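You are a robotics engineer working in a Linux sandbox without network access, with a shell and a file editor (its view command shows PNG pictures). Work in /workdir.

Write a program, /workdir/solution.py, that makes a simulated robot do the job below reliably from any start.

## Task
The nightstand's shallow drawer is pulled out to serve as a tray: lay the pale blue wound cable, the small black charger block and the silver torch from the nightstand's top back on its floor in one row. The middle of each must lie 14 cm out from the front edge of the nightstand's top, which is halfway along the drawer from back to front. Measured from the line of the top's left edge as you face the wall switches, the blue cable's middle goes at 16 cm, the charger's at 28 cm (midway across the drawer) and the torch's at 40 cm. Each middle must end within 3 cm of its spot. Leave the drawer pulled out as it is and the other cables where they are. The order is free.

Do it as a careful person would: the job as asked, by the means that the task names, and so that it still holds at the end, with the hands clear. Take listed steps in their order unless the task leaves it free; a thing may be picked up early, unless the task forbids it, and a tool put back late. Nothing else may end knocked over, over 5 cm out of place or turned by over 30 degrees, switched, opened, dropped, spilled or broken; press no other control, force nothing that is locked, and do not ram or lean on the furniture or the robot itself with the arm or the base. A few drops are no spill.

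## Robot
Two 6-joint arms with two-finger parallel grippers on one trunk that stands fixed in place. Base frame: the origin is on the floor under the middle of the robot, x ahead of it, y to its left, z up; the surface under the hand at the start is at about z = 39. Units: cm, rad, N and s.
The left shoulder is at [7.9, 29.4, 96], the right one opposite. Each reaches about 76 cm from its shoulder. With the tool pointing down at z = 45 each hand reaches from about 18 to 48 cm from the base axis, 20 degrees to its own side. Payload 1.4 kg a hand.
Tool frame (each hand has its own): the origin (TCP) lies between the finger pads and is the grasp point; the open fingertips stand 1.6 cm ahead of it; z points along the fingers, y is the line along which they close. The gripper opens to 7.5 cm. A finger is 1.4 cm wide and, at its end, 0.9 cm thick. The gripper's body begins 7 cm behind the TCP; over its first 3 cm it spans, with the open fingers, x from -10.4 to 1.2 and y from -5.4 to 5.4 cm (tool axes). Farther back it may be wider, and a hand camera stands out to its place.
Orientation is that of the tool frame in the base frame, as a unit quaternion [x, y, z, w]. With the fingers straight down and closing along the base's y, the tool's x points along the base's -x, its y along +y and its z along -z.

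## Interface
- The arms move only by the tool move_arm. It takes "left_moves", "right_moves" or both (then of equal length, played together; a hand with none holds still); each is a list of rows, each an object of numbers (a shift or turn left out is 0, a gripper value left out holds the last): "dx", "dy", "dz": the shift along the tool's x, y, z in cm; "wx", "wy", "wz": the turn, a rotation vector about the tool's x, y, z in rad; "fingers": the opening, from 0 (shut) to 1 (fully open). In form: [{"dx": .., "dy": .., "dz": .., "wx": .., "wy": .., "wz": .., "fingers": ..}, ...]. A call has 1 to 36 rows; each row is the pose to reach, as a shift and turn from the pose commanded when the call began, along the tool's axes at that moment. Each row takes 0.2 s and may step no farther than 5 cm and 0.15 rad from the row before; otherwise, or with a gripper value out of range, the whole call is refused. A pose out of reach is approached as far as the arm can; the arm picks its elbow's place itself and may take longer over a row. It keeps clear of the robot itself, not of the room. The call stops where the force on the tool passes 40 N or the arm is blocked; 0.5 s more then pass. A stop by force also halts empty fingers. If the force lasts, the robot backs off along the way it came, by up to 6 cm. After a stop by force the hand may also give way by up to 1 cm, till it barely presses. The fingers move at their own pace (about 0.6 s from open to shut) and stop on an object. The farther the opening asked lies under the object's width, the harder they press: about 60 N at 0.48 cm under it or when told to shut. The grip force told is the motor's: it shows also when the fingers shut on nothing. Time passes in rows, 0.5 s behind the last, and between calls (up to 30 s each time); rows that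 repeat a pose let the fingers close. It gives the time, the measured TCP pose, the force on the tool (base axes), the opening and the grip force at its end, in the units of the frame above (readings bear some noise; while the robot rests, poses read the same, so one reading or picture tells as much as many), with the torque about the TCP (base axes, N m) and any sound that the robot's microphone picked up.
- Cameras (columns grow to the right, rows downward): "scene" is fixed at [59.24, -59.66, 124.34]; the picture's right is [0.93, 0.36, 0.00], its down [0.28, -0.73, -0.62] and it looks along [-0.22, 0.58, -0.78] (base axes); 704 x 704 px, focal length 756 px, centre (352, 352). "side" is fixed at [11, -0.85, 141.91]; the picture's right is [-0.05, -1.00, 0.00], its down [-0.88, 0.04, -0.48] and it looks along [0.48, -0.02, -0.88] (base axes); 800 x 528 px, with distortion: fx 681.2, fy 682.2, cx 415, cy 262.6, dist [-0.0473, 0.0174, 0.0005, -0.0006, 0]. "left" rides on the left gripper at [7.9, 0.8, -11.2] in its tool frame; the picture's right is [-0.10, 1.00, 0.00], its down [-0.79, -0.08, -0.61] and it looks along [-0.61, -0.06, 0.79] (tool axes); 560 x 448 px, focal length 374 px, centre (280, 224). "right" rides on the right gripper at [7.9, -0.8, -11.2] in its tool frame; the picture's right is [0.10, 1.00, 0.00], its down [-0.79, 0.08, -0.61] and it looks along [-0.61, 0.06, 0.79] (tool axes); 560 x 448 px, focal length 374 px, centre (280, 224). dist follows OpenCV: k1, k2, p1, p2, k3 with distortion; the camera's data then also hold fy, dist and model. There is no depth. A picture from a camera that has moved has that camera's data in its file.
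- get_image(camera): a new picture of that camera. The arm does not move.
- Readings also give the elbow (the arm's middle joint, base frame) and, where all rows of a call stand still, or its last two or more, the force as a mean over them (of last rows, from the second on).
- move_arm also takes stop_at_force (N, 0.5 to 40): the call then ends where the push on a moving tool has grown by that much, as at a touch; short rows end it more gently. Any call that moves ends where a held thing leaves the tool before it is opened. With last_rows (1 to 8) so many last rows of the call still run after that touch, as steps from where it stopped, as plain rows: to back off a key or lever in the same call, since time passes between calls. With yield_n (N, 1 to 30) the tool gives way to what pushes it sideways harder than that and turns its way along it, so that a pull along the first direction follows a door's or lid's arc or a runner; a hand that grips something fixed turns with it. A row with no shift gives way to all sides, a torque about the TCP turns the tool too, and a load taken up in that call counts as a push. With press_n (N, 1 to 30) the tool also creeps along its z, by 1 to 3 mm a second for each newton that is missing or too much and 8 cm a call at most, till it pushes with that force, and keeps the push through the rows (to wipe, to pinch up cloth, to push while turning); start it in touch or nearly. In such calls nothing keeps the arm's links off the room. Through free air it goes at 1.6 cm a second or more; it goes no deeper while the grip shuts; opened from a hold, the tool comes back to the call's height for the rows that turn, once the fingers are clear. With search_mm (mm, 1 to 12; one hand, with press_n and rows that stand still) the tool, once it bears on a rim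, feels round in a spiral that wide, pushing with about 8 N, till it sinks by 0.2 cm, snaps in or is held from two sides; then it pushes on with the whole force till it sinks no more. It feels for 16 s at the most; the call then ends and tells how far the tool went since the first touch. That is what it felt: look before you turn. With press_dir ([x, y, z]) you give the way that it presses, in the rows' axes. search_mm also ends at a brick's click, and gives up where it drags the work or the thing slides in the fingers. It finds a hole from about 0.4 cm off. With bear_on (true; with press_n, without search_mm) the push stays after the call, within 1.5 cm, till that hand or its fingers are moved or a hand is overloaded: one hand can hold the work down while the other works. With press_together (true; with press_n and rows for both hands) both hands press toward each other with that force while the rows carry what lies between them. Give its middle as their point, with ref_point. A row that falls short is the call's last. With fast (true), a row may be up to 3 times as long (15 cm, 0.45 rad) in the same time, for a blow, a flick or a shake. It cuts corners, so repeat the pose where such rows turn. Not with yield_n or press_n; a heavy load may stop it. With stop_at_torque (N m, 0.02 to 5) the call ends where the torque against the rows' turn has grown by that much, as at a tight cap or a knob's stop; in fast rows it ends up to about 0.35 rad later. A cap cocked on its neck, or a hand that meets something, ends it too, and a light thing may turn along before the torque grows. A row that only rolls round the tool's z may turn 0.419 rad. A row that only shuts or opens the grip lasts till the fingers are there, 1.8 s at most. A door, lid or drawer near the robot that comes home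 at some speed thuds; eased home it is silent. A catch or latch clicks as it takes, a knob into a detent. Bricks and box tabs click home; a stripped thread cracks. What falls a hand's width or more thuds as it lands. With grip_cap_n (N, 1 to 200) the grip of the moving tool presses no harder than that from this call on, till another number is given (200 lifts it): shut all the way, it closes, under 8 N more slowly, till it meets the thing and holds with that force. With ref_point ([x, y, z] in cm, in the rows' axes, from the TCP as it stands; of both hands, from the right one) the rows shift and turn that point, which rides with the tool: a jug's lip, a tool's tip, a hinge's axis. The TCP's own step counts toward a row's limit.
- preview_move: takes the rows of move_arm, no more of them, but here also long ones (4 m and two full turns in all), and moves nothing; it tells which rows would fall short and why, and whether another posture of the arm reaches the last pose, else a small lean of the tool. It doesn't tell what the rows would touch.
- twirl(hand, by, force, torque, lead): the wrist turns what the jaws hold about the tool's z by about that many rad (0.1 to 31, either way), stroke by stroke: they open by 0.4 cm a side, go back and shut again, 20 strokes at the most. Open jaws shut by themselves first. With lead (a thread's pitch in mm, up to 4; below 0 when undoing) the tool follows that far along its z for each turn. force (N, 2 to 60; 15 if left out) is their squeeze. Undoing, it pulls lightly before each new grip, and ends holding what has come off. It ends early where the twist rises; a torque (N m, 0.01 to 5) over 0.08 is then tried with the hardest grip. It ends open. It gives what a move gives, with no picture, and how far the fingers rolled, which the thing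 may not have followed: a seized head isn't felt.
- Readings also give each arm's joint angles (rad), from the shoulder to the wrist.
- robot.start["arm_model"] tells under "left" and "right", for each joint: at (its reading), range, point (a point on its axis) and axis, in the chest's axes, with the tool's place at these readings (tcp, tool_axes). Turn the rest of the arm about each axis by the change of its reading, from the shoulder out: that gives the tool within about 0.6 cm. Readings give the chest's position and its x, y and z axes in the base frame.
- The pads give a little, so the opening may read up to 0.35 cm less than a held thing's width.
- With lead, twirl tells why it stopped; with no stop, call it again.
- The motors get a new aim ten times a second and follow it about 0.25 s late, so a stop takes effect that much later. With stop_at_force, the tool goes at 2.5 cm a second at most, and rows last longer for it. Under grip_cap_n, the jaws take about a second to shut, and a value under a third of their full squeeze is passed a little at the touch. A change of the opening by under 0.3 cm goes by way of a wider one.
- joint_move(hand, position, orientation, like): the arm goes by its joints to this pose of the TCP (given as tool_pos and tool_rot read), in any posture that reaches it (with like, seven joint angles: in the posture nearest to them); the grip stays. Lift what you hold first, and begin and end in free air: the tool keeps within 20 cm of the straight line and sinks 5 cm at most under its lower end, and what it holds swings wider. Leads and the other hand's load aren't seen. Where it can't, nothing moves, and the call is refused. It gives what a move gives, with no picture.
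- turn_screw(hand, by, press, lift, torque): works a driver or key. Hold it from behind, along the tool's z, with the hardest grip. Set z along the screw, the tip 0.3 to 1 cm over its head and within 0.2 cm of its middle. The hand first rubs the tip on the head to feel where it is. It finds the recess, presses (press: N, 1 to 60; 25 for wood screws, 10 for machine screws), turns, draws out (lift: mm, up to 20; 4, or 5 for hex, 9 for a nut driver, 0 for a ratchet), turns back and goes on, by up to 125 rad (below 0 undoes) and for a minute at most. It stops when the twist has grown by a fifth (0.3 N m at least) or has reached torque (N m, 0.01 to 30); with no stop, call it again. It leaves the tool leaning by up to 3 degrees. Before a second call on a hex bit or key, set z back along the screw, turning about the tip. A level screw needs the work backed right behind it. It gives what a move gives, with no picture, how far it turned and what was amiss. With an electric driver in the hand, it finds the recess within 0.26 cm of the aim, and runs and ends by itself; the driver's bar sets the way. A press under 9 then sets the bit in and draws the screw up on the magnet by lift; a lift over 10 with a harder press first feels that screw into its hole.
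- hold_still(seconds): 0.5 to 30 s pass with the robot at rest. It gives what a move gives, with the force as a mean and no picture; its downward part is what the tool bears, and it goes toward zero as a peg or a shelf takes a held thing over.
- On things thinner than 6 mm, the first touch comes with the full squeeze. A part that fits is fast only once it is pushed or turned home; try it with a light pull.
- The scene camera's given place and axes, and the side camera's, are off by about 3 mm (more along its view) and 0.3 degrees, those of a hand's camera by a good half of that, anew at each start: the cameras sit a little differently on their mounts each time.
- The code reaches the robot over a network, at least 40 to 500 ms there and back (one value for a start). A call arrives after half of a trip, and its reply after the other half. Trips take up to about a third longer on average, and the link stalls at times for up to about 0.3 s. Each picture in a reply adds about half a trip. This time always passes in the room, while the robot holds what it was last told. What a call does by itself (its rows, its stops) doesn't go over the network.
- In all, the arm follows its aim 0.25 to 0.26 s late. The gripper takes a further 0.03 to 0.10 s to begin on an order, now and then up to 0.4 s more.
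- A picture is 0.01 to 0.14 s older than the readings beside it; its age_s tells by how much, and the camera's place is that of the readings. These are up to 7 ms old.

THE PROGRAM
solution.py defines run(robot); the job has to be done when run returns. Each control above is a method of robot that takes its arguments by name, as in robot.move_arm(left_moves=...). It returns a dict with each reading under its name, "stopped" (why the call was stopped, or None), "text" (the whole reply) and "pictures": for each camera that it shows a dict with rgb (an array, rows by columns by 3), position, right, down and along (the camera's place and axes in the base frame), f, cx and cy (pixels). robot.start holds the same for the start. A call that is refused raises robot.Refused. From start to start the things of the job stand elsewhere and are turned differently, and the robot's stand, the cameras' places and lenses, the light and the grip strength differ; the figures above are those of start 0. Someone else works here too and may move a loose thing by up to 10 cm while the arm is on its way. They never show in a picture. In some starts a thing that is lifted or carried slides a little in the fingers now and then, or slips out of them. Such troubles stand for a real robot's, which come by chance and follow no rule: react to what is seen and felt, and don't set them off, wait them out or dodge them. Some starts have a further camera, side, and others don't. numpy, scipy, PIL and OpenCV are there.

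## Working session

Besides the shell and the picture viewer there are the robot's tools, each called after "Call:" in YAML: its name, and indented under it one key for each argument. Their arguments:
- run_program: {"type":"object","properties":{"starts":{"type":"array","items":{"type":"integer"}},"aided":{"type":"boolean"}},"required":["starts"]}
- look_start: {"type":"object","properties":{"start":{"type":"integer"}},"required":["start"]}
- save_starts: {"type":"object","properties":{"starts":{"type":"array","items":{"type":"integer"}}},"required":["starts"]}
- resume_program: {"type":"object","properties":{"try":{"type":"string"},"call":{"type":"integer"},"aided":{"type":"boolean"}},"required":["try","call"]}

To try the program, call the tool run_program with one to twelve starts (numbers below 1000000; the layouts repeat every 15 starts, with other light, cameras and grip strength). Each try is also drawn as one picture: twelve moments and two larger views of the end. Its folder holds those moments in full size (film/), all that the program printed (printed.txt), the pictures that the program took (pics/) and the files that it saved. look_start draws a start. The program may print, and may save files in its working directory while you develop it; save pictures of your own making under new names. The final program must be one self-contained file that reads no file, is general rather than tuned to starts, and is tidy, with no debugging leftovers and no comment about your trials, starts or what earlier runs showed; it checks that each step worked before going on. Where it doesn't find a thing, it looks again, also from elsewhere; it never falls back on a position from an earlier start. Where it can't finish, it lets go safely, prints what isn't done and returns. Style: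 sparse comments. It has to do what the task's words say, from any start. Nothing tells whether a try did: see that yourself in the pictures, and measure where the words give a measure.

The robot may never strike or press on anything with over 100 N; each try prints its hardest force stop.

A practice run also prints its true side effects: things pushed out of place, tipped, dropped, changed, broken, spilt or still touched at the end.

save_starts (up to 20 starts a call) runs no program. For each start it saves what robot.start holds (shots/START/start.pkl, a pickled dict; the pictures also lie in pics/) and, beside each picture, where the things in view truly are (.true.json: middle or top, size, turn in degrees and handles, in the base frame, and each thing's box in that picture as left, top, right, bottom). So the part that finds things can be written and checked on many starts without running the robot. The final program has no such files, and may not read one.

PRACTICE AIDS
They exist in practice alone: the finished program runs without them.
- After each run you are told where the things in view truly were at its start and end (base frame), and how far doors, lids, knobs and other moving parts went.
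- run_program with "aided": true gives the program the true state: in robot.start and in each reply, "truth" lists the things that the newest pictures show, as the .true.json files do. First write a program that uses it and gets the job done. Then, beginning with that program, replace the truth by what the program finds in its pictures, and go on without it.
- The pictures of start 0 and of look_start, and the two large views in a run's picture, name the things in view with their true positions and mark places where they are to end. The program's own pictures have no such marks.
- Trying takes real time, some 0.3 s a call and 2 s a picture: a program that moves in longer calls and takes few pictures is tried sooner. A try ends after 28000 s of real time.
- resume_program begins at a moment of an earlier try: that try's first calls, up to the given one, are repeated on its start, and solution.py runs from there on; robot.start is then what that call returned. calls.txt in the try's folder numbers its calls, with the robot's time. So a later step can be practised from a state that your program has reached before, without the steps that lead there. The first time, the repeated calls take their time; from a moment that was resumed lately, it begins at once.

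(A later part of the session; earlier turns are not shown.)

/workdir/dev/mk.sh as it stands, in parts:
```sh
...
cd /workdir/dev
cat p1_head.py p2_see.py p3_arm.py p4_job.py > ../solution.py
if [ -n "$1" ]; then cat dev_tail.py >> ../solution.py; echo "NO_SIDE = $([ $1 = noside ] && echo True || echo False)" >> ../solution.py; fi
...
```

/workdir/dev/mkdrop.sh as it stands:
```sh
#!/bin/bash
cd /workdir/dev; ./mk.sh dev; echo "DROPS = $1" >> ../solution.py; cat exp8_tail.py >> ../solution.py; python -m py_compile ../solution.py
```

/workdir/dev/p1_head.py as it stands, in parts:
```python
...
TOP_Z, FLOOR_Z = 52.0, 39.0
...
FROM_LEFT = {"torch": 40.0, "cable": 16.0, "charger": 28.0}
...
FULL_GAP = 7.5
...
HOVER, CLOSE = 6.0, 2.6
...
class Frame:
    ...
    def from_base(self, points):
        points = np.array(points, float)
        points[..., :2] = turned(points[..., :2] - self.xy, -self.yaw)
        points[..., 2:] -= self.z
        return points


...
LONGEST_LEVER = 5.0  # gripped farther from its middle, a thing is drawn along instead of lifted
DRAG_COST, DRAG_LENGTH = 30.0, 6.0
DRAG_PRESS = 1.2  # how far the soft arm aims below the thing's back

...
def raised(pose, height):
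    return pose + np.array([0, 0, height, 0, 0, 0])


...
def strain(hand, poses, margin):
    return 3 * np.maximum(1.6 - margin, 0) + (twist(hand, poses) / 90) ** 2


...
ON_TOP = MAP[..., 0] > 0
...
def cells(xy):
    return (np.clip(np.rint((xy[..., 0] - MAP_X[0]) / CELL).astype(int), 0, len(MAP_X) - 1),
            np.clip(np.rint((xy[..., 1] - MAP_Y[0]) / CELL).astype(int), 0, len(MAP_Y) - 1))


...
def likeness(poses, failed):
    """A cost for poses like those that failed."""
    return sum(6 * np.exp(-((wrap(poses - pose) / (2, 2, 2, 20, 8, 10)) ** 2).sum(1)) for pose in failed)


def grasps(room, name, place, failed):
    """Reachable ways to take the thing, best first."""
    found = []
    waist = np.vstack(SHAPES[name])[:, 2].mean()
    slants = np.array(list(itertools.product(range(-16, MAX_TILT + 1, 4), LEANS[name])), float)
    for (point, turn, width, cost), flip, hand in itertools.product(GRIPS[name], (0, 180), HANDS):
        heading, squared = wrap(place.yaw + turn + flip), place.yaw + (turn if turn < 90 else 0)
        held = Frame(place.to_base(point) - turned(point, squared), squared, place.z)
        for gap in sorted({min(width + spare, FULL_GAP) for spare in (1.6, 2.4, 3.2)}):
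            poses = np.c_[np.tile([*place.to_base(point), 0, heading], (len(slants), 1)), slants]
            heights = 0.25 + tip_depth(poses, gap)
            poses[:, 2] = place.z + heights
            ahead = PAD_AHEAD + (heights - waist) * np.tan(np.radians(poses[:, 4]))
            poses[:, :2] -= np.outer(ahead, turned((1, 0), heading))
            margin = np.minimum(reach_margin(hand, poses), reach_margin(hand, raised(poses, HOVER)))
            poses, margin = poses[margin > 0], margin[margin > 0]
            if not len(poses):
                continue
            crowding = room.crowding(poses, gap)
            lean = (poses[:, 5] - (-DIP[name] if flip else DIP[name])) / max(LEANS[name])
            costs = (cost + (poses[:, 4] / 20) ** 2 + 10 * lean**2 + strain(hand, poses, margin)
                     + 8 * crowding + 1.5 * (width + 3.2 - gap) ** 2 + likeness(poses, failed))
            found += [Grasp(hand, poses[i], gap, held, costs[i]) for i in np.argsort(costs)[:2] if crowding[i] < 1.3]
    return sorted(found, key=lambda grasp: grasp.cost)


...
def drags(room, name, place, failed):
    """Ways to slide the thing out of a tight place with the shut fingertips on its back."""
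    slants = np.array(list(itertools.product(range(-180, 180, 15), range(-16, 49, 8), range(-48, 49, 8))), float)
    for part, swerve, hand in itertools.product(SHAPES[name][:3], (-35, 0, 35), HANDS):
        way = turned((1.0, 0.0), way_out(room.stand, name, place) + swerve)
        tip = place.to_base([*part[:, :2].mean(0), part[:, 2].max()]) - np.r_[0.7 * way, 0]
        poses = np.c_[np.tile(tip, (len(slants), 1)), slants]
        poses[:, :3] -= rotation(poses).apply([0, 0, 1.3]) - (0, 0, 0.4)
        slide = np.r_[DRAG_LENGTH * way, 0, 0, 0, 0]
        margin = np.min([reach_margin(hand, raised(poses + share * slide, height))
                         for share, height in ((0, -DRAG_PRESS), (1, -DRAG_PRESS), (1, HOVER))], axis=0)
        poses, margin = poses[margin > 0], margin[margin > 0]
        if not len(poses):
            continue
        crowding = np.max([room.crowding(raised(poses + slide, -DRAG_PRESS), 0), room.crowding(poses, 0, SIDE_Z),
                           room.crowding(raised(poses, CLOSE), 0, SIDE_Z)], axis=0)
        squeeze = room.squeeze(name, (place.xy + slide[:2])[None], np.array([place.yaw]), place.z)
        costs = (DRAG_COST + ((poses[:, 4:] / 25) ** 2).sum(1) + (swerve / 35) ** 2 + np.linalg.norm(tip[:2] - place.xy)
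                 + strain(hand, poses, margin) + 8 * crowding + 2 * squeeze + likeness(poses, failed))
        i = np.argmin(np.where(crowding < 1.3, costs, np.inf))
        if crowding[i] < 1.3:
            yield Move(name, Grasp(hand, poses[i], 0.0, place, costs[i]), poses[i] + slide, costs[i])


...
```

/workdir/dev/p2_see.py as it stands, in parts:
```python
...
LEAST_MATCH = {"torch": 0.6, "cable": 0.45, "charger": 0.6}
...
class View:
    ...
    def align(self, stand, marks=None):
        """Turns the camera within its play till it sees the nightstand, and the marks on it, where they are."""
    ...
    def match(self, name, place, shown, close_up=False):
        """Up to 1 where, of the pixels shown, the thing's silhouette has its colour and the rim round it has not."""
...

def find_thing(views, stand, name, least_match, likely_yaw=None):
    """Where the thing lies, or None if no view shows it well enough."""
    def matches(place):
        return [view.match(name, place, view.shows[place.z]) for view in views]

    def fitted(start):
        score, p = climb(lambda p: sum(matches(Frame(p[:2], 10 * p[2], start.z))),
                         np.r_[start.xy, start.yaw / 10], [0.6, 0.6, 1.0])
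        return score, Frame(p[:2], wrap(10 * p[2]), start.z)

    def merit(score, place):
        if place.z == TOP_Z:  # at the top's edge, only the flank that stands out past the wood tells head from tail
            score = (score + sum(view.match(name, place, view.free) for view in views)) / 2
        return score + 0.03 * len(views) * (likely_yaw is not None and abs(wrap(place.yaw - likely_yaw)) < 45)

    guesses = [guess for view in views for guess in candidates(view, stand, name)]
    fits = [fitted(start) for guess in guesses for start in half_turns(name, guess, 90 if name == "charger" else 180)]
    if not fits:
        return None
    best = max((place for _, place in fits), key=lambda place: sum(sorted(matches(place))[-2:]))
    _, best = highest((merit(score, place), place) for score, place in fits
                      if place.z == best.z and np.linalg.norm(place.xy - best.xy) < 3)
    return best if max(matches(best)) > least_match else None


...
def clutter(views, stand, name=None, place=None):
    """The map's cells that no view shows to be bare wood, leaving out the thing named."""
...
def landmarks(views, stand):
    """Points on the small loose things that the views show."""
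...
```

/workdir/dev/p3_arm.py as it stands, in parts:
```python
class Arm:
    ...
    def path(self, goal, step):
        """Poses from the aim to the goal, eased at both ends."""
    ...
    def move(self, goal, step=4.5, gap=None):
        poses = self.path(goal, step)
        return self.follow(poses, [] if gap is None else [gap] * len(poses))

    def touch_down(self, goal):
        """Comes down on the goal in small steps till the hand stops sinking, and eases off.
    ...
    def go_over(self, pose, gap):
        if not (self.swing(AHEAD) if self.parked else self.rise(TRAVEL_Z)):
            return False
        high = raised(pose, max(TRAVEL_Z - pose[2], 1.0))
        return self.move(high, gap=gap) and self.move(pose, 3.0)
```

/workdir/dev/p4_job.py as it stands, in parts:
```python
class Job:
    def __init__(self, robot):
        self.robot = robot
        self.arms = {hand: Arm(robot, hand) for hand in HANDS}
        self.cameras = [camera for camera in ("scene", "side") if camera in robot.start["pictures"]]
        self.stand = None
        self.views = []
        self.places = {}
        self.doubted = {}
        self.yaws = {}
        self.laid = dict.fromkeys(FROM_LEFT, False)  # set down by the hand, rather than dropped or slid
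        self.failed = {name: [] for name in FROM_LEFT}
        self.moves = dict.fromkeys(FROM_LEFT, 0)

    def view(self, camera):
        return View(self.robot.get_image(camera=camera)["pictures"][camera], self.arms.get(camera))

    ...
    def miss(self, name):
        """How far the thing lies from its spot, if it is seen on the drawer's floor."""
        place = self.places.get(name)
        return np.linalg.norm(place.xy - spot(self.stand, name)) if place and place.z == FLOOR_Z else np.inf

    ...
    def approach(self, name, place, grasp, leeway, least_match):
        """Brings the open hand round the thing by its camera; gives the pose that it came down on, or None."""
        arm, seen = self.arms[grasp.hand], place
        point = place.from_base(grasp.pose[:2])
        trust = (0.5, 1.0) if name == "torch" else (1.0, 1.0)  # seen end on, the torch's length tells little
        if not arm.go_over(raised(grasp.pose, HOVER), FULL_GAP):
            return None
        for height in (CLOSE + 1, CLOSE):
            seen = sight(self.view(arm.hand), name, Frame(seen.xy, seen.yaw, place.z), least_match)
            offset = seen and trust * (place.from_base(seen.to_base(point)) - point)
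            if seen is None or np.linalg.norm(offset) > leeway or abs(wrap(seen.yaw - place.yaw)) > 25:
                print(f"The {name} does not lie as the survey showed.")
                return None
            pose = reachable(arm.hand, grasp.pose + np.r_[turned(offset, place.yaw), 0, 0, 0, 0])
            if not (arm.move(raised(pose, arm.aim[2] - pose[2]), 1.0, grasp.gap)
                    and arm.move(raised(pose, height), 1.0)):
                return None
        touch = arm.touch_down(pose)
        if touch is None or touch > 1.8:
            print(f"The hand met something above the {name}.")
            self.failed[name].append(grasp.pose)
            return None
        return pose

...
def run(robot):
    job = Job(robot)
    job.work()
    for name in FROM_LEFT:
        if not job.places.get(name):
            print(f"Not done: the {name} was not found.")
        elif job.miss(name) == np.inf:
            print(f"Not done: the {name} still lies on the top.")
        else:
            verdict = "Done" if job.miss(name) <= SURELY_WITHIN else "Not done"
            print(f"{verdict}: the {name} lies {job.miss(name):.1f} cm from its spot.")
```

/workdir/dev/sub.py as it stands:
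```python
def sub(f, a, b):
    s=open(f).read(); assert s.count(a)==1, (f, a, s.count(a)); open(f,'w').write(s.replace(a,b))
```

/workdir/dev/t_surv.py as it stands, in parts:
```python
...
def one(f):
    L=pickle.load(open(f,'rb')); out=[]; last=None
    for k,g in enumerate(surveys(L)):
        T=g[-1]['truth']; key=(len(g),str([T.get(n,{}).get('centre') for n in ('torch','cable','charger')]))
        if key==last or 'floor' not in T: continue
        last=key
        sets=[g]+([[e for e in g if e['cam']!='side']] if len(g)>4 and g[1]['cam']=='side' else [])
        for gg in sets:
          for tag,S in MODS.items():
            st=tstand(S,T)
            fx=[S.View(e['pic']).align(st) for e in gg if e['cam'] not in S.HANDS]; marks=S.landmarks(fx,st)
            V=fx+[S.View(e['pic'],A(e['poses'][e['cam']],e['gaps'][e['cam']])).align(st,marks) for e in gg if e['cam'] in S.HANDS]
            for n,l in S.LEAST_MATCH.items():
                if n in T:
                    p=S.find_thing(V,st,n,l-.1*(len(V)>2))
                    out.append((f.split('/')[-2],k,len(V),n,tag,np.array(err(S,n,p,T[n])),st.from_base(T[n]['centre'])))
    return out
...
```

```bash
cd /workdir/dev; cat > /tmp/ed.py <<'EOF'
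import sys; sys.path.insert(0,'/workdir/dev')
from sub import sub
sub('p2_see.py', '''def find_thing(views, stand, name, least_match, likely_yaw=None):
    """Where the thing lies, or None if no view shows it well enough."""
    def matches(place):
        return [view.match(name, place, view.shows[place.z]) for view in views]
''', '''def find_thing(views, stand, name, least_match, others, likely_yaw):
    """Where the thing lies, or None if no view shows it well enough. Others is a map of what else is in the drawer."""
    def matches(place):
        return [view.match(name, place, view.shows[place.z]) for view in views]

    def evidence(place):
        return np.sort(matches(place)) - 0.15 * others[cells(stand.from_base(place.xy))]
''')
sub('p2_see.py', "key=lambda place: sum(sorted(matches(place))[-2:]))", "key=lambda place: evidence(place)[-2:].sum())")
sub('p2_see.py', "return best if max(matches(best)) > least_match else None", "return best if evidence(best)[-1] > least_match else None")
sub('p4_job.py', '''        self.views = []
''', '''        self.others = None
        self.views = []
''')
sub('p4_job.py', '''        self.places = {}
        if self.stand:
            self.views = [view.align(self.stand) for view in fixed]
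            marks = landmarks(self.views, self.stand)
            self.views += [view.align(self.stand, marks) for view in moving]
            self.places = {name: find_thing(self.views, self.stand, name, least - 0.1 * thorough, self.yaws.get(name))
                           for name, least in LEAST_MATCH.items()}
''', '''        if not self.stand:
            return
        self.views = [view.align(self.stand) for view in fixed]
        marks = landmarks(self.views, self.stand)
        self.views += [view.align(self.stand, marks) for view in moving]
        if self.others is None:
            self.others = clutter(self.views, self.stand) & ~ON_TOP
        for name, least in LEAST_MATCH.items():
            least -= 0.1 * thorough
            self.places[name] = find_thing(self.views, self.stand, name, least, self.others, self.yaws[name])
''')
sub('p4_job.py', '''        self.places = {}
        self.doubted = {}
        self.yaws = {}
''', '''        self.places = dict.fromkeys(FROM_LEFT)
        self.yaws = dict.fromkeys(FROM_LEFT)
        self.doubted = {}
''')
sub('p4_job.py', "place = self.places.get(name)", "place = self.places[name]")
sub('p4_job.py', "if not job.places.get(name):", "if not job.places[name]:")
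sub('p4_job.py', '''        if not arm.go_over(raised(grasp.pose, HOVER), FULL_GAP):
            return None
        for height in (CLOSE + 1, CLOSE):
''', '''        clear, heights = arm.go_over(raised(grasp.pose, HOVER), FULL_GAP), [CLOSE + 1, CLOSE]
        while clear and heights:
''')
sub('p4_job.py', '''            if not (arm.move(raised(pose, arm.aim[2] - pose[2]), 1.0, grasp.gap)
                    and arm.move(raised(pose, height), 1.0)):
                return None
        touch = arm.touch_down(pose)
''', '''            clear = (arm.move(raised(pose, arm.aim[2] - pose[2]), 1.0, grasp.gap)
                     and arm.move(raised(pose, heights.pop(0)), 1.0))
        touch = arm.touch_down(pose) if clear else None
''')
sub('p1_head.py', "+ 8 * crowding + 1.5 * (width + 3.2 - gap) ** 2 + likeness(poses, failed))", "+ CROWDING_COST[place.z] * crowding + 1.5 * (width + 3.2 - gap) ** 2 + likeness(poses, failed))")
sub('p1_head.py', "+ strain(hand, poses, margin) + 8 * crowding + 2 * squeeze + likeness(poses, failed))", "+ strain(hand, poses, margin) + CROWDING_COST[FLOOR_Z] * crowding + 2 * squeeze\n                 + likeness(poses, failed))")
sub('p1_head.py', "DRAG_COST, DRAG_LENGTH = 30.0, 6.0\n", "CROWDING_COST = {TOP_Z: 8, FLOOR_Z: 22}  # in the drawer, what crowds the hand is mostly wood that does not yield\nDRAG_COST, DRAG_LENGTH = 30.0, 6.0\n")
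EOF
python /tmp/ed.py; python tplan.py | cut -c1-200; sed -i 's/S.find_thing(V,st,n,l-.1\*(len(V)>2))/S.find_thing(V,st,n,l-.1*(len(V)>2),*([np.zeros(S.ON_TOP.shape,bool),None] if tag=="new" else []))/' t_surv.py; ./mkdrop.sh 'dict(cable=(-4.5, -1.5), charger=(-6, -3))'
```

```text
0 [47. -5.] tor r h0 t28 l0 sq0 g6.6 c2+9 m3.0 y50 off[1. 6.] | tor r h50 t0 l0 sq0 g6.6 c0+4 m3.4 y30 | cha r h10 t36 l0 sq10 g7.3 c5+1 m2.4 y60 | cab l h-77 t16 l4 sq9 g7.5 c1+2 m3.7 y-37
1 [47.  0.] tor r h0 t28 l0 sq0 g6.6 c2+9 m3.2 y50 off[1. 6.] | tor r h50 t0 l0 sq0 g6.6 c0+4 m3.0 y30 | cha l h0 t16 l0 sq0 g6.8 c1+0 m2.8 y-40 | cab l h13 t4 l4 sq0 g7.4 c0+0 m3.3 y13
2 [47.   5.1] tor r h0 t36 l0 sq0 g6.6 c3+9 m2.4 y60 off[0. 8.] | tor r h60 t8 l0 sq0 g6.6 c0+5 m3.3 y30 | cha l h0 t12 l0 sq0 g6.8 c0+0 m3.2 y-40 | cab l h45 t4 l-4 sq0 g7.4 c0+1 m3.7 y-165
3 [47.  0.] tor r h0 t44 l7 sq0 g6.6 c7+10 m1.4 y50 off[1. 8.] | tor r h50 t4 l0 sq0 g6.6 c0+4 m3.5 y30 | cha l h0 t16 l0 sq0 g6.8 c1+0 m2.8 y-40 | cab l h28 t8 l4 sq0 g7.4 c0+0 m3.6 y8
4 [52.  0.] tor r h0 t36 l0 sq0 g6.6 c3+9 m2.5 y60 off[0. 8.] | tor r h60 t8 l0 sq0 g6.6 c0+5 m3.1 y30 | cha l h0 t28 l0 sq0 g6.8 c2+1 m2.5 y-50 | cab l h-50 t20 l0 sq27 g7.5 c10+0 m3.3 y140
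5 [47.  5.] tor r h0 t36 l0 sq0 g6.6 c3+9 m2.4 y60 off[0. 8.] | tor r h60 t8 l0 sq0 g6.6 c0+5 m3.3 y30 | cha l h0 t24 l0 sq0 g6.0 c3+1 m3.4 y-50 | cab l h-78 t4 l4 sq0 g7.4 c1+0 m3.8 y-68
6 [52. -5.] tor r h0 t40 l0 sq0 g6.6 c4+9 m2.1 y60 off[0. 8.] | tor r h60 t4 l0 sq0 g6.6 c0+4 m3.2 y30 | cha l h0 t36 l0 sq0 g6.8 c3+1 m1.5 y-60 | cab l h-14 t28 l-4 sq0 g7.4 c2+2 m2.5 y-134
7 [52.  0.] tor r h0 t40 l0 sq0 g6.6 c4+9 m2.1 y60 off[0. 8.] | tor r h60 t8 l0 sq0 g6.6 c0+5 m3.1 y30 | cha l h0 t28 l0 sq0 g6.0 c3+1 m2.5 y-50 | cab l h-43 t28 l-4 sq9 g7.5 c2+2 m3.3 y-133
8 [47.  5.] tor r h0 t36 l0 sq0 g6.6 c3+9 m2.4 y60 off[0. 8.] | tor r h60 t8 l0 sq0 g6.6 c0+5 m3.3 y30 | cha l h0 t12 l0 sq0 g6.8 c0+0 m3.2 y-40 | cab l h-55 t12 l-4 sq0 g7.4 c1+0 m4.0 y135
9 [52.  5.] tor r h0 t32 l0 sq0 g6.6 c3+9 m2.5 y60 off[0. 8.] | tor r h60 t16 l0 sq0 g6.6 c2+10 m2.9 y40 | cha l h0 t24 l0 sq0 g6.8 c1+1 m3.0 y-50 | cab l h-50 t28 l-4 sq0 g7.4 c2+2 m3.6 y-130
10 [52.  0.] tor r h0 t44 l7 sq0 g6.6 c7+9 m1.7 y50 off[1. 8.] | tor r h50 t8 l0 sq0 g6.6 c0+5 m3.1 y30 | cha l h0 t28 l0 sq0 g6.8 c2+1 m2.5 y-50 | cab l h-10 t20 l4 sq0 g7.4 c1+1 m2.9 y50
11 [47. -5.] tor r h0 t20 l0 sq0 g6.6 c2+8 m3.6 y50 off[0. 4.] | tor r h50 t0 l0 sq0 g6.6 c0+4 m3.4 y30 | cha r h0 t32 l0 sq0 g6.8 c3+1 m2.9 y60 | cab l h-130 t-4 l4 sq-9 g7.5 c2+1 m1.9 y-90
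12 [52.  5.] tor r h0 t44 l0 sq0 g6.6 c5+9 m1.4 y60 off[-1.  8.] | tor r h60 t16 l0 sq0 g6.6 c2+10 m2.9 y40 | cha l h0 t24 l0 sq0 g6.8 c1+1 m3.0 y-50 | cab l h49 t40 l4 sq-36 g7.5 c11+1 m2.6 y49
13 [52. -5.] tor r h0 t44 l0 sq0 g6.6 c5+9 m1.6 y60 off[0. 8.] | tor r h60 t4 l0 sq0 g6.6 c0+4 m3.2 y30 | cha l h0 t36 l0 sq0 g6.8 c3+1 m1.5 y-60 | cab l h0 t16 l-4 sq0 g7.4 c1+0 m2.9 y150
14 [57.  0.] tor r h0 t40 l0 sq0 g6.6 c4+9 m1.8 y60 off[0. 8.] | tor r h60 t20 l-7 sq0 g6.6 c6+7 m2.8 y40 | cha l h0 t40 l0 sq0 g6.0 c6+2 m1.2 y-60 | cab l h-65 t24 l8 sq18 g7.5 c9+5 m0.6 y45
```

Call:
run_program:
  starts: [61201,61202,61204,61205,61206,61207,61209,61211]
  aided: true

```text
start 61201: the program ran to its end; ended at 1195 s after 581 calls; force stops 3, the hardest at 40 N; side effects: none; picture: runs/050_start61201/film.png
truly, at the start (base frame, cm): charger middle [51.7, 7.0, 53.1], turned -90.0 degrees; nightstand drawer top [33.0, 0.0, 39.0], turned -90.0 degrees; torch middle [63.4, -23.1, 54.2], turned 0.0 degrees; wound cable middle [50.1, 16.4, 52.9], turned 13.0 degrees; wound cable middle [55.4, -7.1, 53.4], turned -139.0 degrees; small plug middle [56.8, 0.4, 52.3], turned 123.0 degrees; wound cable middle [41.8, -17.9, 40.1], turned -90.0 degrees; nightstand drawer middle [35.0, 0.0, 41.9], slid to 30.0 (shut 0.0, open 30.0); wide plug middle [68.3, -13.2, 52.4], turned -171.0 degrees; nightstand drawer ring middle [15.8, 0.0, 43.5], turned to 0.0 degrees (shut 0.0, open 100.0)
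truly, at the end (base frame, cm): charger middle [33.8, 0.0, 40.1], turned -34.0 degrees; nightstand drawer top [33.2, 0.0, 39.0], turned -90.0 degrees; torch middle [33.4, -12.0, 41.2], turned 26.0 degrees; wound cable middle [33.1, 12.9, 39.9], turned 54.0 degrees; handset cord middle [7.2, -63.3, 55.9]; star key middle [27.3, -63.4, 58.5], slid to -0.0 (shut 0.0, open 0.2); zero key middle [27.3, -65.6, 58.5], slid to -0.0 (shut 0.0, open 0.2); hash key middle [27.3, -67.8, 58.5], slid to -0.0 (shut 0.0, open 0.2); seven key middle [29.7, -63.4, 58.5], slid to -0.0 (shut 0.0, open 0.2); eight key middle [29.7, -65.6, 58.5], slid to -0.0 (shut 0.0, open 0.2); handset middle [31.4, -57.7, 60.6], turned -90.0 degrees; four key middle [32.1, -63.4, 58.5], slid to -0.0 (shut 0.0, open 0.2); telephone middle [31.5, -62.5, 57.1], turned -90.0 degrees; one key middle [34.5, -63.4, 58.5], slid to -0.0 (shut 0.0, open 0.2)
truly, parts that move: nightstand drawer slides from 0 (shut) to 300 (open) mm: 300 at the start, 297.7 to 300 on the way, 297.7 at the end; nightstand drawer ring turns from 0 (shut) to 100 (open) degrees: 0 at the start, 0 to 0 on the way, 0 at the end; star key slides from 0 (shut) to 2 (open) mm: -0 at the start, -0 to -0 on the way, -0 at the end; zero key slides from 0 (shut) to 2 (open) mm: -0 at the start, -0 to -0 on the way, -0 at the end; seven key slides from 0 (shut) to 2 (open) mm: -0 at the start, -0 to -0 on the way, -0 at the end; eight key slides from 0 (shut) to 2 (open) mm: -0 at the start, -0 to -0 on the way, -0 at the end; four key slides from 0 (shut) to 2 (open) mm: -0 at the start, -0 to -0 on the way, -0 at the end; one key slides from 0 (shut) to 2 (open) mm: -0 at the start, -0 to -0 on the way, -0 at the end
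The right arm was stopped: stopped in row 4 (right hand): the held thing left the tool; the commanded pose is now the measured one
The fingers got no firm hold of the torch.
The cable does not lie as the survey showed.
The left arm was stopped: stopped in row 2 (left hand): the force on the tool passed its limit at 40 N (the readings are from after the stop); the commanded pose is now the measured one
The hand met something above the cable.
The cable does not lie as the survey showed.
The left arm was stopped: stopped in row 4 (left hand): the held thing left the tool; the commanded pose is now the measured one
The fingers got no firm hold of the cable.
The cable does not lie as the survey showed.
The left arm was stopped: stopped in row 2 (left hand): the force on the tool passed its limit at 40 N (the readings are from after the stop); the commanded pose is now the measured one
The hand met something above the cable.
The left arm was stopped: stopped in row 2 (left hand): the force on the tool passed its limit at 40 N (the readings are from after the stop); the commanded pose is now the measured one
The hand met something above the cable.
The cable does not lie as the survey showed.
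The fingers got no firm hold of the cable.
The left arm was stopped: stopped in row 1 (left hand): the held thing left the tool; the commanded pose is now the measured one
The cable does not lie as the survey showed.
The hand met something above the cable.
Done: the torch lies 0.4 cm from its spot.
Done: the cable lies 1.1 cm from its spot.
Done: the charger lies 0.8 cm from its spot.

start 61202: the program ran to its end; ended at 639 s after 348 calls; force stops 0; side effects: none; picture: runs/050_start61202/film.png
truly, at the start (base frame, cm): charger middle [51.7, 12.0, 53.1], turned -90.0 degrees; nightstand drawer top [33.0, 5.1, 39.0], turned -90.0 degrees; torch middle [65.5, -19.4, 54.2], turned 0.0 degrees; wound cable middle [52.8, 21.5, 52.9], turned -135.0 degrees; wound cable middle [55.4, -2.1, 53.4], turned -139.0 degrees; small plug middle [56.8, 5.4, 52.3], turned 123.0 degrees; nightstand drawer middle [35.0, 5.1, 41.9], slid to 30.0 (shut 0.0, open 30.0); wound cable middle [41.8, -12.9, 40.1], turned -90.0 degrees; wide plug middle [68.3, -8.2, 52.4], turned -171.0 degrees
truly, at the end (base frame, cm): charger middle [33.3, 5.6, 40.1], turned -144.0 degrees; nightstand drawer top [33.2, 5.1, 39.0], turned -90.0 degrees; torch middle [33.1, -6.5, 41.2], turned 23.0 degrees; wound cable middle [51.8, 2.3, 39.9], turned 30.0 degrees; handset cord middle [7.2, -58.3, 55.9]; zero key middle [27.3, -60.6, 58.5], slid to -0.0 (shut 0.0, open 0.2); hash key middle [27.3, -62.8, 58.5], slid to -0.0 (shut 0.0, open 0.2); star key middle [27.3, -58.4, 58.5], slid to -0.0 (shut 0.0, open 0.2); eight key middle [29.7, -60.6, 58.5], slid to -0.0 (shut 0.0, open 0.2); nine key middle [29.7, -62.8, 58.5], slid to -0.0 (shut 0.0, open 0.2);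 seven key middle [29.7, -58.4, 58.5], slid to -0.0 (shut 0.0, open 0.2); handset middle [31.4, -52.7, 60.6], turned -90.0 degrees; five key middle [32.1, -60.6, 58.5], slid to -0.0 (shut 0.0, open 0.2); six key middle [32.1, -62.8, 58.5], slid to -0.0 (shut 0.0, open 0.2); four key middle [32.1, -58.4, 58.5], slid to -0.0 (shut 0.0, open 0.2); telephone middle [31.5, -57.5, 57.1], turned -90.0 degrees
truly, parts that move: nightstand drawer slides from 0 (shut) to 300 (open) mm: 300 at the start, 298.3 to 300 on the way, 298.3 at the end; zero key slides from 0 (shut) to 2 (open) mm: -0 at the start, -0 to -0 on the way, -0 at the end; star key slides from 0 (shut) to 2 (open) mm: -0 at the start, -0 to -0 on the way, -0 at the end; eight key slides from 0 (shut) to 2 (open) mm: -0 at the start, -0 to -0 on the way, -0 at the end; nine key slides from 0 (shut) to 2 (open) mm: -0 at the start, -0 to -0 on the way, -0 at the end; seven key slides from 0 (shut) to 2 (open) mm: -0 at the start, -0 to -0 on the way, -0 at the end; five key slides from 0 (shut) to 2 (open) mm: -0 at the start, -0 to -0 on the way, -0 at the end; six key slides from 0 (shut) to 2 (open) mm: -0 at the start, -0 to -0 on the way, -0 at the end
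The right arm was stopped: stopped in row 4 (right hand): the held thing left the tool; the commanded pose is now the measured one
The fingers got no firm hold of the torch.
The right arm was stopped: stopped in row 1 (right hand): the held thing left the tool; the commanded pose is now the measured one
Done: the torch lies 0.4 cm from its spot.
Not done: the cable lies 23.8 cm from its spot.
Done: the charger lies 0.7 cm from its spot.

start 61204: the program ran to its end; ended at 485 s after 291 calls; force stops 0; side effects: hank was dropped, not set down; picture: runs/050_start61204/film.png
truly, at the start (base frame, cm): charger middle [56.7, 7.0, 53.1], turned -90.0 degrees; nightstand drawer top [38.0, 0.0, 39.0], turned -90.0 degrees; torch middle [65.3, -18.3, 54.2], turned 0.0 degrees; wound cable middle [58.0, 19.9, 52.9], turned 103.0 degrees; wound cable middle [60.4, -7.1, 53.4], turned -139.0 degrees; small plug middle [61.8, 0.3, 52.3], turned 123.0 degrees; nightstand drawer middle [40.0, 0.0, 41.9], slid to 30.0 (shut 0.0, open 30.0); wound cable middle [46.8, -17.9, 40.1], turned -90.0 degrees; wide plug middle [73.3, -13.2, 52.4], turned -171.0 degrees
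truly, at the end (base frame, cm): charger middle [39.0, -0.6, 40.1], turned -162.0 degrees; nightstand drawer top [38.0, 0.0, 39.0], turned -90.0 degrees; torch middle [38.7, -10.9, 41.2], turned 28.0 degrees; wound cable middle [55.4, 17.6, 39.9], turned -146.0 degrees; handset cord middle [12.2, -63.3, 55.9]; star key middle [32.3, -63.4, 58.5], slid to -0.0 (shut 0.0, open 0.2); zero key middle [32.3, -65.6, 58.5], slid to -0.0 (shut 0.0, open 0.2); hash key middle [32.3, -67.8, 58.5], slid to -0.0 (shut 0.0, open 0.2); seven key middle [34.7, -63.4, 58.5], slid to -0.0 (shut 0.0, open 0.2); handset middle [36.4, -57.7, 60.6], turned -90.0 degrees; eight key middle [34.7, -65.6, 58.5], slid to -0.0 (shut 0.0, open 0.2); nine key middle [34.7, -67.8, 58.5], slid to -0.0 (shut 0.0, open 0.2); four key middle [37.1, -63.4, 58.5], slid to -0.0 (shut 0.0, open 0.2); five key middle [37.1, -65.6, 58.5], slid to -0.0 (shut 0.0, open 0.2); telephone middle [36.5, -62.5, 57.1], turned -90.0 degrees; six key middle [37.1, -67.8, 58.5], slid to -0.0 (shut 0.0, open 0.2)
truly, parts that move: nightstand drawer slides from 0 (shut) to 300 (open) mm: 300 at the start, 300 to 300 on the way, 300 at the end; star key slides from 0 (shut) to 2 (open) mm: -0 at the start, -0 to -0 on the way, -0 at the end; zero key slides from 0 (shut) to 2 (open) mm: -0 at the start, -0 to -0 on the way, -0 at the end; hash key slides from 0 (shut) to 2 (open) mm: -0 at the start, -0 to -0 on the way, -0 at the end; seven key slides from 0 (shut) to 2 (open) mm: -0 at the start, -0 to -0 on the way, -0 at the end; eight key slides from 0 (shut) to 2 (open) mm: -0 at the start, -0 to -0 on the way, -0 at the end; nine key slides from 0 (shut) to 2 (open) mm: -0 at the start, -0 to -0 on the way, -0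 at the end; four key slides from 0 (shut) to 2 (open) mm: -0 at the start, -0 to -0 on the way, -0 at the end
The charger does not lie as the survey showed.
The hand met something above the charger.
Done: the torch lies 1.3 cm from its spot.
Not done: the cable lies 18.5 cm from its spot.
Done: the charger lies 1.1 cm from its spot.

start 61205: the program ran to its end; ended at 563 s after 332 calls; force stops 0; side effects: none; picture: runs/050_start61205/film.png
truly, at the start (base frame, cm): charger middle [51.7, 12.0, 53.1], turned -90.0 degrees; nightstand drawer top [33.0, 5.0, 39.0], turned -90.0 degrees; torch middle [65.4, -19.4, 54.2], turned 0.0 degrees; wound cable middle [53.7, 20.5, 52.9], turned -78.0 degrees; wound cable middle [55.4, -2.1, 53.4], turned -139.0 degrees; small plug middle [56.8, 5.4, 52.3], turned 123.0 degrees; wound cable middle [41.8, -12.9, 40.1], turned -90.0 degrees; wide plug middle [68.3, -8.2, 52.4], turned -171.0 degrees; nightstand drawer middle [35.0, 5.0, 41.9], slid to 30.0 (shut 0.0, open 30.0)
truly, at the end (base frame, cm): charger middle [32.2, 5.3, 40.1], turned -159.0 degrees; nightstand drawer top [33.3, 5.0, 39.0], turned -90.0 degrees; torch middle [34.0, -6.3, 41.2], turned 29.0 degrees; wound cable middle [32.6, 17.4, 39.9], turned -60.0 degrees; handset cord middle [7.2, -58.3, 55.9]; hash key middle [27.3, -62.8, 58.5], slid to -0.0 (shut 0.0, open 0.2); zero key middle [27.3, -60.6, 58.5], slid to -0.0 (shut 0.0, open 0.2); star key middle [27.3, -58.4, 58.5], slid to -0.0 (shut 0.0, open 0.2); nine key middle [29.7, -62.8, 58.5], slid to -0.0 (shut 0.0, open 0.2); eight key middle [29.7, -60.6, 58.5], slid to -0.0 (shut 0.0, open 0.2); seven key middle [29.7, -58.4, 58.5], slid to -0.0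 (shut 0.0, open 0.2); handset middle [31.4, -52.7, 60.6], turned -90.0 degrees; six key middle [32.1, -62.8, 58.5], slid to -0.0 (shut 0.0, open 0.2); five key middle [32.1, -60.6, 58.5], slid to -0.0 (shut 0.0, open 0.2); four key middle [32.1, -58.4, 58.5], slid to -0.0 (shut 0.0, open 0.2); telephone middle [31.5, -57.5, 57.1], turned -90.0 degrees
truly, parts that move: nightstand drawer slides from 0 (shut) to 300 (open) mm: 300 at the start, 297 to 300 on the way, 297.1 at the end; hash key slides from 0 (shut) to 2 (open) mm: -0 at the start, -0 to -0 on the way, -0 at the end; zero key slides from 0 (shut) to 2 (open) mm: -0 at the start, -0 to -0 on the way, -0 at the end; star key slides from 0 (shut) to 2 (open) mm: -0 at the start, -0 to -0 on the way, -0 at the end; nine key slides from 0 (shut) to 2 (open) mm: -0 at the start, -0 to -0 on the way, -0 at the end; eight key slides from 0 (shut) to 2 (open) mm: -0 at the start, -0 to -0 on the way, -0 at the end; seven key slides from 0 (shut) to 2 (open) mm: -0 at the start, -0 to -0 on the way, -0 at the end; six key slides from 0 (shut) to 2 (open) mm: -0 at the start, -0 to -0 on the way, -0 at the end
The hand met something above the cable.
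The hand met something above the cable.
Done: the torch lies 0.7 cm from its spot.
Done: the cable lies 0.5 cm from its spot.
Done: the charger lies 0.9 cm from its spot.

start 61206: the program ran to its end; ended at 526 s after 306 calls; force stops 0; side effects: none; picture: runs/050_start61206/film.png
truly, at the start (base frame, cm): charger middle [56.7, 2.0, 53.1], turned -90.0 degrees; nightstand drawer top [38.0, -5.0, 39.0], turned -90.0 degrees; torch middle [67.4, -30.6, 54.2], turned 0.0 degrees; wound cable middle [58.7, 12.4, 52.9], turned 166.0 degrees; small plug middle [61.8, -4.7, 52.3], turned 123.0 degrees; nightstand drawer middle [40.0, -5.0, 41.9], slid to 30.0 (shut 0.0, open 30.0); wound cable middle [60.4, -12.1, 53.4], turned -139.0 degrees; wound cable middle [46.8, -22.9, 40.1], turned -90.0 degrees; handset middle [36.4, -62.7, 60.6], turned -90.0 degrees
truly, at the end (base frame, cm): charger middle [37.9, -6.3, 40.1], turned -158.0 degrees; nightstand drawer top [38.2, -5.0, 39.0], turned -90.0 degrees; torch middle [37.8, -15.4, 41.2], turned 23.0 degrees; wound cable middle [37.9, 6.8, 39.9], turned -46.0 degrees; handset cord middle [12.2, -68.3, 55.9]; star key middle [32.3, -68.4, 58.5], slid to -0.0 (shut 0.0, open 0.2); zero key middle [32.3, -70.6, 58.5], slid to -0.0 (shut 0.0, open 0.2); hash key middle [32.3, -72.8, 58.5], slid to -0.0 (shut 0.0, open 0.2); handset middle [36.4, -62.7, 60.6], turned -90.0 degrees; seven key middle [34.7, -68.4, 58.5], slid to -0.0 (shut 0.0, open 0.2); eight key middle [34.7, -70.6, 58.5], slid to -0.0 (shut 0.0, open 0.2); nine key middle [34.7, -72.8, 58.5], slid to -0.0 (shut 0.0, open 0.2)
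truly, parts that move: nightstand drawer slides from 0 (shut) to 300 (open) mm: 300 at the start, 298.3 to 300 on the way, 298.3 at the end; star key slides from 0 (shut) to 2 (open) mm: -0 at the start, -0 to -0 on the way, -0 at the end; zero key slides from 0 (shut) to 2 (open) mm: -0 at the start, -0 to -0 on the way, -0 at the end; hash key slides from 0 (shut) to 2 (open) mm: -0 at the start, -0 to -0 on the way, -0 at the end; seven key slides from 0 (shut) to 2 (open) mm: -0 at the start, -0 to -0 on the way, -0 at the end; eight key slides from 0 (shut) to 2 (open) mm: -0 at the start, -0 to -0 on the way, -0 at the end; nine key slides from 0 (shut) to 2 (open) mm: -0 at the start, -0 to -0 on the way, -0 at the end; one key slides from 0 (shut) to 2 (open) mm: -0 at the start, -0 to -0 on the way, -0 at the end
The charger does not lie as the survey showed.
The charger does not lie as the survey showed.
Done: the torch lies 1.7 cm from its spot.
Done: the cable lies 0.2 cm from its spot.
Done: the charger lies 1.1 cm from its spot.

start 61207: the program ran to its end; ended at 493 s after 295 calls; force stops 0; side effects: hank was dropped, not set down; picture: runs/050_start61207/film.png
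truly, at the start (base frame, cm): charger middle [56.7, 7.0, 53.1], turned -90.0 degrees; nightstand drawer top [38.0, 0.0, 39.0], turned -90.0 degrees; torch middle [66.8, -22.0, 54.2], turned 0.0 degrees; wound cable middle [58.0, 15.1, 52.9], turned 128.0 degrees; small plug middle [61.8, 0.3, 52.3], turned 123.0 degrees; nightstand drawer middle [40.0, 0.0, 41.9], slid to 30.0 (shut 0.0, open 30.0); wound cable middle [60.4, -7.1, 53.4], turned -139.0 degrees
truly, at the end (base frame, cm): charger middle [38.3, -0.8, 40.1], turned -174.0 degrees; nightstand drawer top [38.0, 0.0, 39.0], turned -90.0 degrees; torch middle [38.3, -11.1, 41.2], turned 27.0 degrees; wound cable middle [55.1, 16.5, 39.9], turned -117.0 degrees; handset cord middle [12.2, -63.3, 55.9]; star key middle [32.3, -63.4, 58.5], slid to -0.0 (shut 0.0, open 0.2); zero key middle [32.3, -65.6, 58.5], slid to -0.0 (shut 0.0, open 0.2); hash key middle [32.3, -67.8, 58.5], slid to -0.0 (shut 0.0, open 0.2); seven key middle [34.7, -63.4, 58.5], slid to -0.0 (shut 0.0, open 0.2); eight key middle [34.7, -65.6, 58.5], slid to -0.0 (shut 0.0, open 0.2); handset middle [36.4, -57.7, 60.6], turned -90.0 degrees; nine key middle [34.7, -67.8, 58.5], slid to -0.0 (shut 0.0, open 0.2); four key middle [37.1, -63.4, 58.5], slid to -0.0 (shut 0.0, open 0.2)
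truly, parts that move: nightstand drawer slides from 0 (shut) to 300 (open) mm: 300 at the start, 300 to 300 on the way, 300 at the end; star key slides from 0 (shut) to 2 (open) mm: -0 at the start, -0 to -0 on the way, -0 at the end; zero key slides from 0 (shut) to 2 (open) mm: -0 at the start, -0 to -0 on the way, -0 at the end; hash key slides from 0 (shut) to 2 (open) mm: -0 at the start, -0 to -0 on the way, -0 at the end; seven key slides from 0 (shut) to 2 (open) mm: -0 at the start, -0 to -0 on the way, -0 at the end; eight key slides from 0 (shut) to 2 (open) mm: -0 at the start, -0 to -0 on the way, -0 at the end; nine key slides from 0 (shut) to 2 (open) mm: -0 at the start, -0 to -0 on the way, -0 at the end; four key slides from 0 (shut) to 2 (open) mm: -0 at the start, -0 to -0 on the way, -0 at the end
The torch does not lie as the survey showed.
The left arm was stopped: stopped in row 4 (left hand): the held thing left the tool; the commanded pose is now the measured one
The fingers got no firm hold of the cable.
Done: the torch lies 1.1 cm from its spot.
Not done: the cable lies 17.9 cm from its spot.
Done: the charger lies 0.6 cm from its spot.

start 61209: the program ran to its end; ended at 602 s after 373 calls; force stops 0; side effects: none; picture: runs/050_start61209/film.png
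truly, at the start (base frame, cm): charger middle [56.7, 12.0, 53.1], turned -90.0 degrees; nightstand drawer top [38.0, 5.0, 39.0], turned -90.0 degrees; torch middle [62.3, -11.5, 54.2], turned 0.0 degrees; wound cable middle [58.7, 20.9, 52.9], turned 130.0 degrees; small plug middle [61.8, 5.3, 52.3], turned 123.0 degrees; wound cable middle [60.4, -2.1, 53.4], turned -139.0 degrees; wound cable middle [46.8, -12.9, 40.1], turned -90.0 degrees; handset middle [36.4, -52.7, 60.6], turned -90.0 degrees
truly, at the end (base frame, cm): charger middle [38.4, 5.0, 40.1], turned -147.0 degrees; nightstand drawer top [38.1, 5.0, 39.0], turned -90.0 degrees; torch middle [38.8, -6.5, 41.2], turned 31.0 degrees; wound cable middle [38.0, 15.5, 39.9], turned 174.0 degrees; handset cord middle [12.2, -58.3, 55.9]; hash key middle [32.3, -62.8, 58.5], slid to -0.0 (shut 0.0, open 0.2); zero key middle [32.3, -60.6, 58.5], slid to -0.0 (shut 0.0, open 0.2); star key middle [32.3, -58.4, 58.5], slid to -0.0 (shut 0.0, open 0.2); nine key middle [34.7, -62.8, 58.5], slid to -0.0 (shut 0.0, open 0.2); eight key middle [34.7, -60.6, 58.5], slid to -0.0 (shut 0.0, open 0.2); seven key middle [34.7, -58.4, 58.5], slid to -0.0 (shut 0.0, open 0.2)
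truly, parts that move: hash key slides from 0 (shut) to 2 (open) mm: -0 at the start, -0 to -0 on the way, -0 at the end; zero key slides from 0 (shut) to 2 (open) mm: -0 at the start, -0 to -0 on the way, -0 at the end; star key slides from 0 (shut) to 2 (open) mm: -0 at the start, -0 to -0 on the way, -0 at the end; nine key slides from 0 (shut) to 2 (open) mm: -0 at the start, -0 to -0 on the way, -0 at the end; eight key slides from 0 (shut) to 2 (open) mm: -0 at the start, -0 to -0 on the way, -0 at the end; seven key slides from 0 (shut) to 2 (open) mm: -0 at the start, -0 to -0 on the way, -0 at the end; nightstand drawer slides from 0 (shut) to 300 (open) mm: 300 at the start, 298.5 to 300 on the way, 298.7 at the end
The cable does not lie as the survey showed.
The cable does not lie as the survey showed.
The cable does not lie as the survey showed.
The left arm was stopped: stopped in row 3 (left hand): the held thing left the tool; the commanded pose is now the measured one
Done: the torch lies 0.7 cm from its spot.
Done: the cable lies 0.5 cm from its spot.
Done: the charger lies 0.4 cm from its spot.

start 61211: the program ran to its end; ended at 621 s after 313 calls; force stops 0; side effects: charger was dropped, not set down; picture: runs/050_start61211/film.png
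truly, at the start (base frame, cm): charger middle [51.7, 2.0, 53.1], turned -90.0 degrees; nightstand drawer top [33.0, -5.0, 39.0], turned -90.0 degrees; torch middle [61.7, -29.4, 54.2], turned 0.0 degrees; wound cable middle [53.2, 10.8, 52.9], turned -121.0 degrees; wound cable middle [55.4, -12.1, 53.4], turned -139.0 degrees; small plug middle [56.8, -4.6, 52.3], turned 123.0 degrees; wound cable middle [41.8, -22.9, 40.1], turned -90.0 degrees; wide plug middle [68.3, -18.2, 52.4], turned -171.0 degrees; nightstand drawer middle [35.0, -5.0, 41.9], slid to 30.0 (shut 0.0, open 30.0); telephone line middle [61.9, -52.9, 54.4]; handset middle [31.4, -62.7, 60.6], turned -90.0 degrees
truly, at the end (base frame, cm): charger middle [45.8, -2.8, 41.9], turned -145.0 degrees; nightstand drawer top [33.1, -5.0, 39.0], turned -90.0 degrees; torch middle [32.6, -15.7, 41.2], turned 22.0 degrees; wound cable middle [32.5, 7.5, 39.9], turned 153.0 degrees; handset cord middle [7.2, -68.3, 55.9]; star key middle [27.3, -68.4, 58.5], slid to -0.0 (shut 0.0, open 0.2); zero key middle [27.3, -70.6, 58.5], slid to -0.0 (shut 0.0, open 0.2); handset middle [31.4, -62.7, 60.6], turned -90.0 degrees; hash key middle [27.3, -72.8, 58.5], slid to -0.0 (shut 0.0, open 0.2); seven key middle [29.7, -68.4, 58.5], slid to -0.0 (shut 0.0, open 0.2); eight key middle [29.7, -70.6, 58.5], slid to -0.0 (shut 0.0, open 0.2); nine key middle [29.7, -72.8, 58.5], slid to -0.0 (shut 0.0, open 0.2); four key middle [32.1, -68.4, 58.5], slid to -0.0 (shut 0.0, open 0.2); five key middle [32.1, -70.6, 58.5], slid to -0.0 (shut 0.0, open 0.2); telephone middle [31.5, -67.5, 57.1], turned -90.0 degrees; six key middle [32.1, -72.8, 58.5], slid to -0.0 (shut 0.0, open 0.2)
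truly, parts that move: nightstand drawer slides from 0 (shut) to 300 (open) mm: 300 at the start, 298.9 to 300 on the way, 299 at the end; star key slides from 0 (shut) to 2 (open) mm: -0 at the start, -0 to -0 on the way, -0 at the end; zero key slides from 0 (shut) to 2 (open) mm: -0 at the start, -0 to -0 on the way, -0 at the end; hash key slides from 0 (shut) to 2 (open) mm: -0 at the start, -0 to -0 on the way, -0 at the end; seven key slides from 0 (shut) to 2 (open) mm: -0 at the start, -0 to -0 on the way, -0 at the end; eight key slides from 0 (shut) to 2 (open) mm: -0 at the start, -0 to -0 on the way, -0 at the end; nine key slides from 0 (shut) to 2 (open) mm: -0 at the start, -0 to -0 on the way, -0 at the end; four key slides from 0 (shut) to 2 (open) mm: -0 at the start, -0 to -0 on the way, -0 at the end
Done: the torch lies 1.2 cm from its spot.
Done: the cable lies 0.4 cm from its spot.
Not done: the charger was not found.
```

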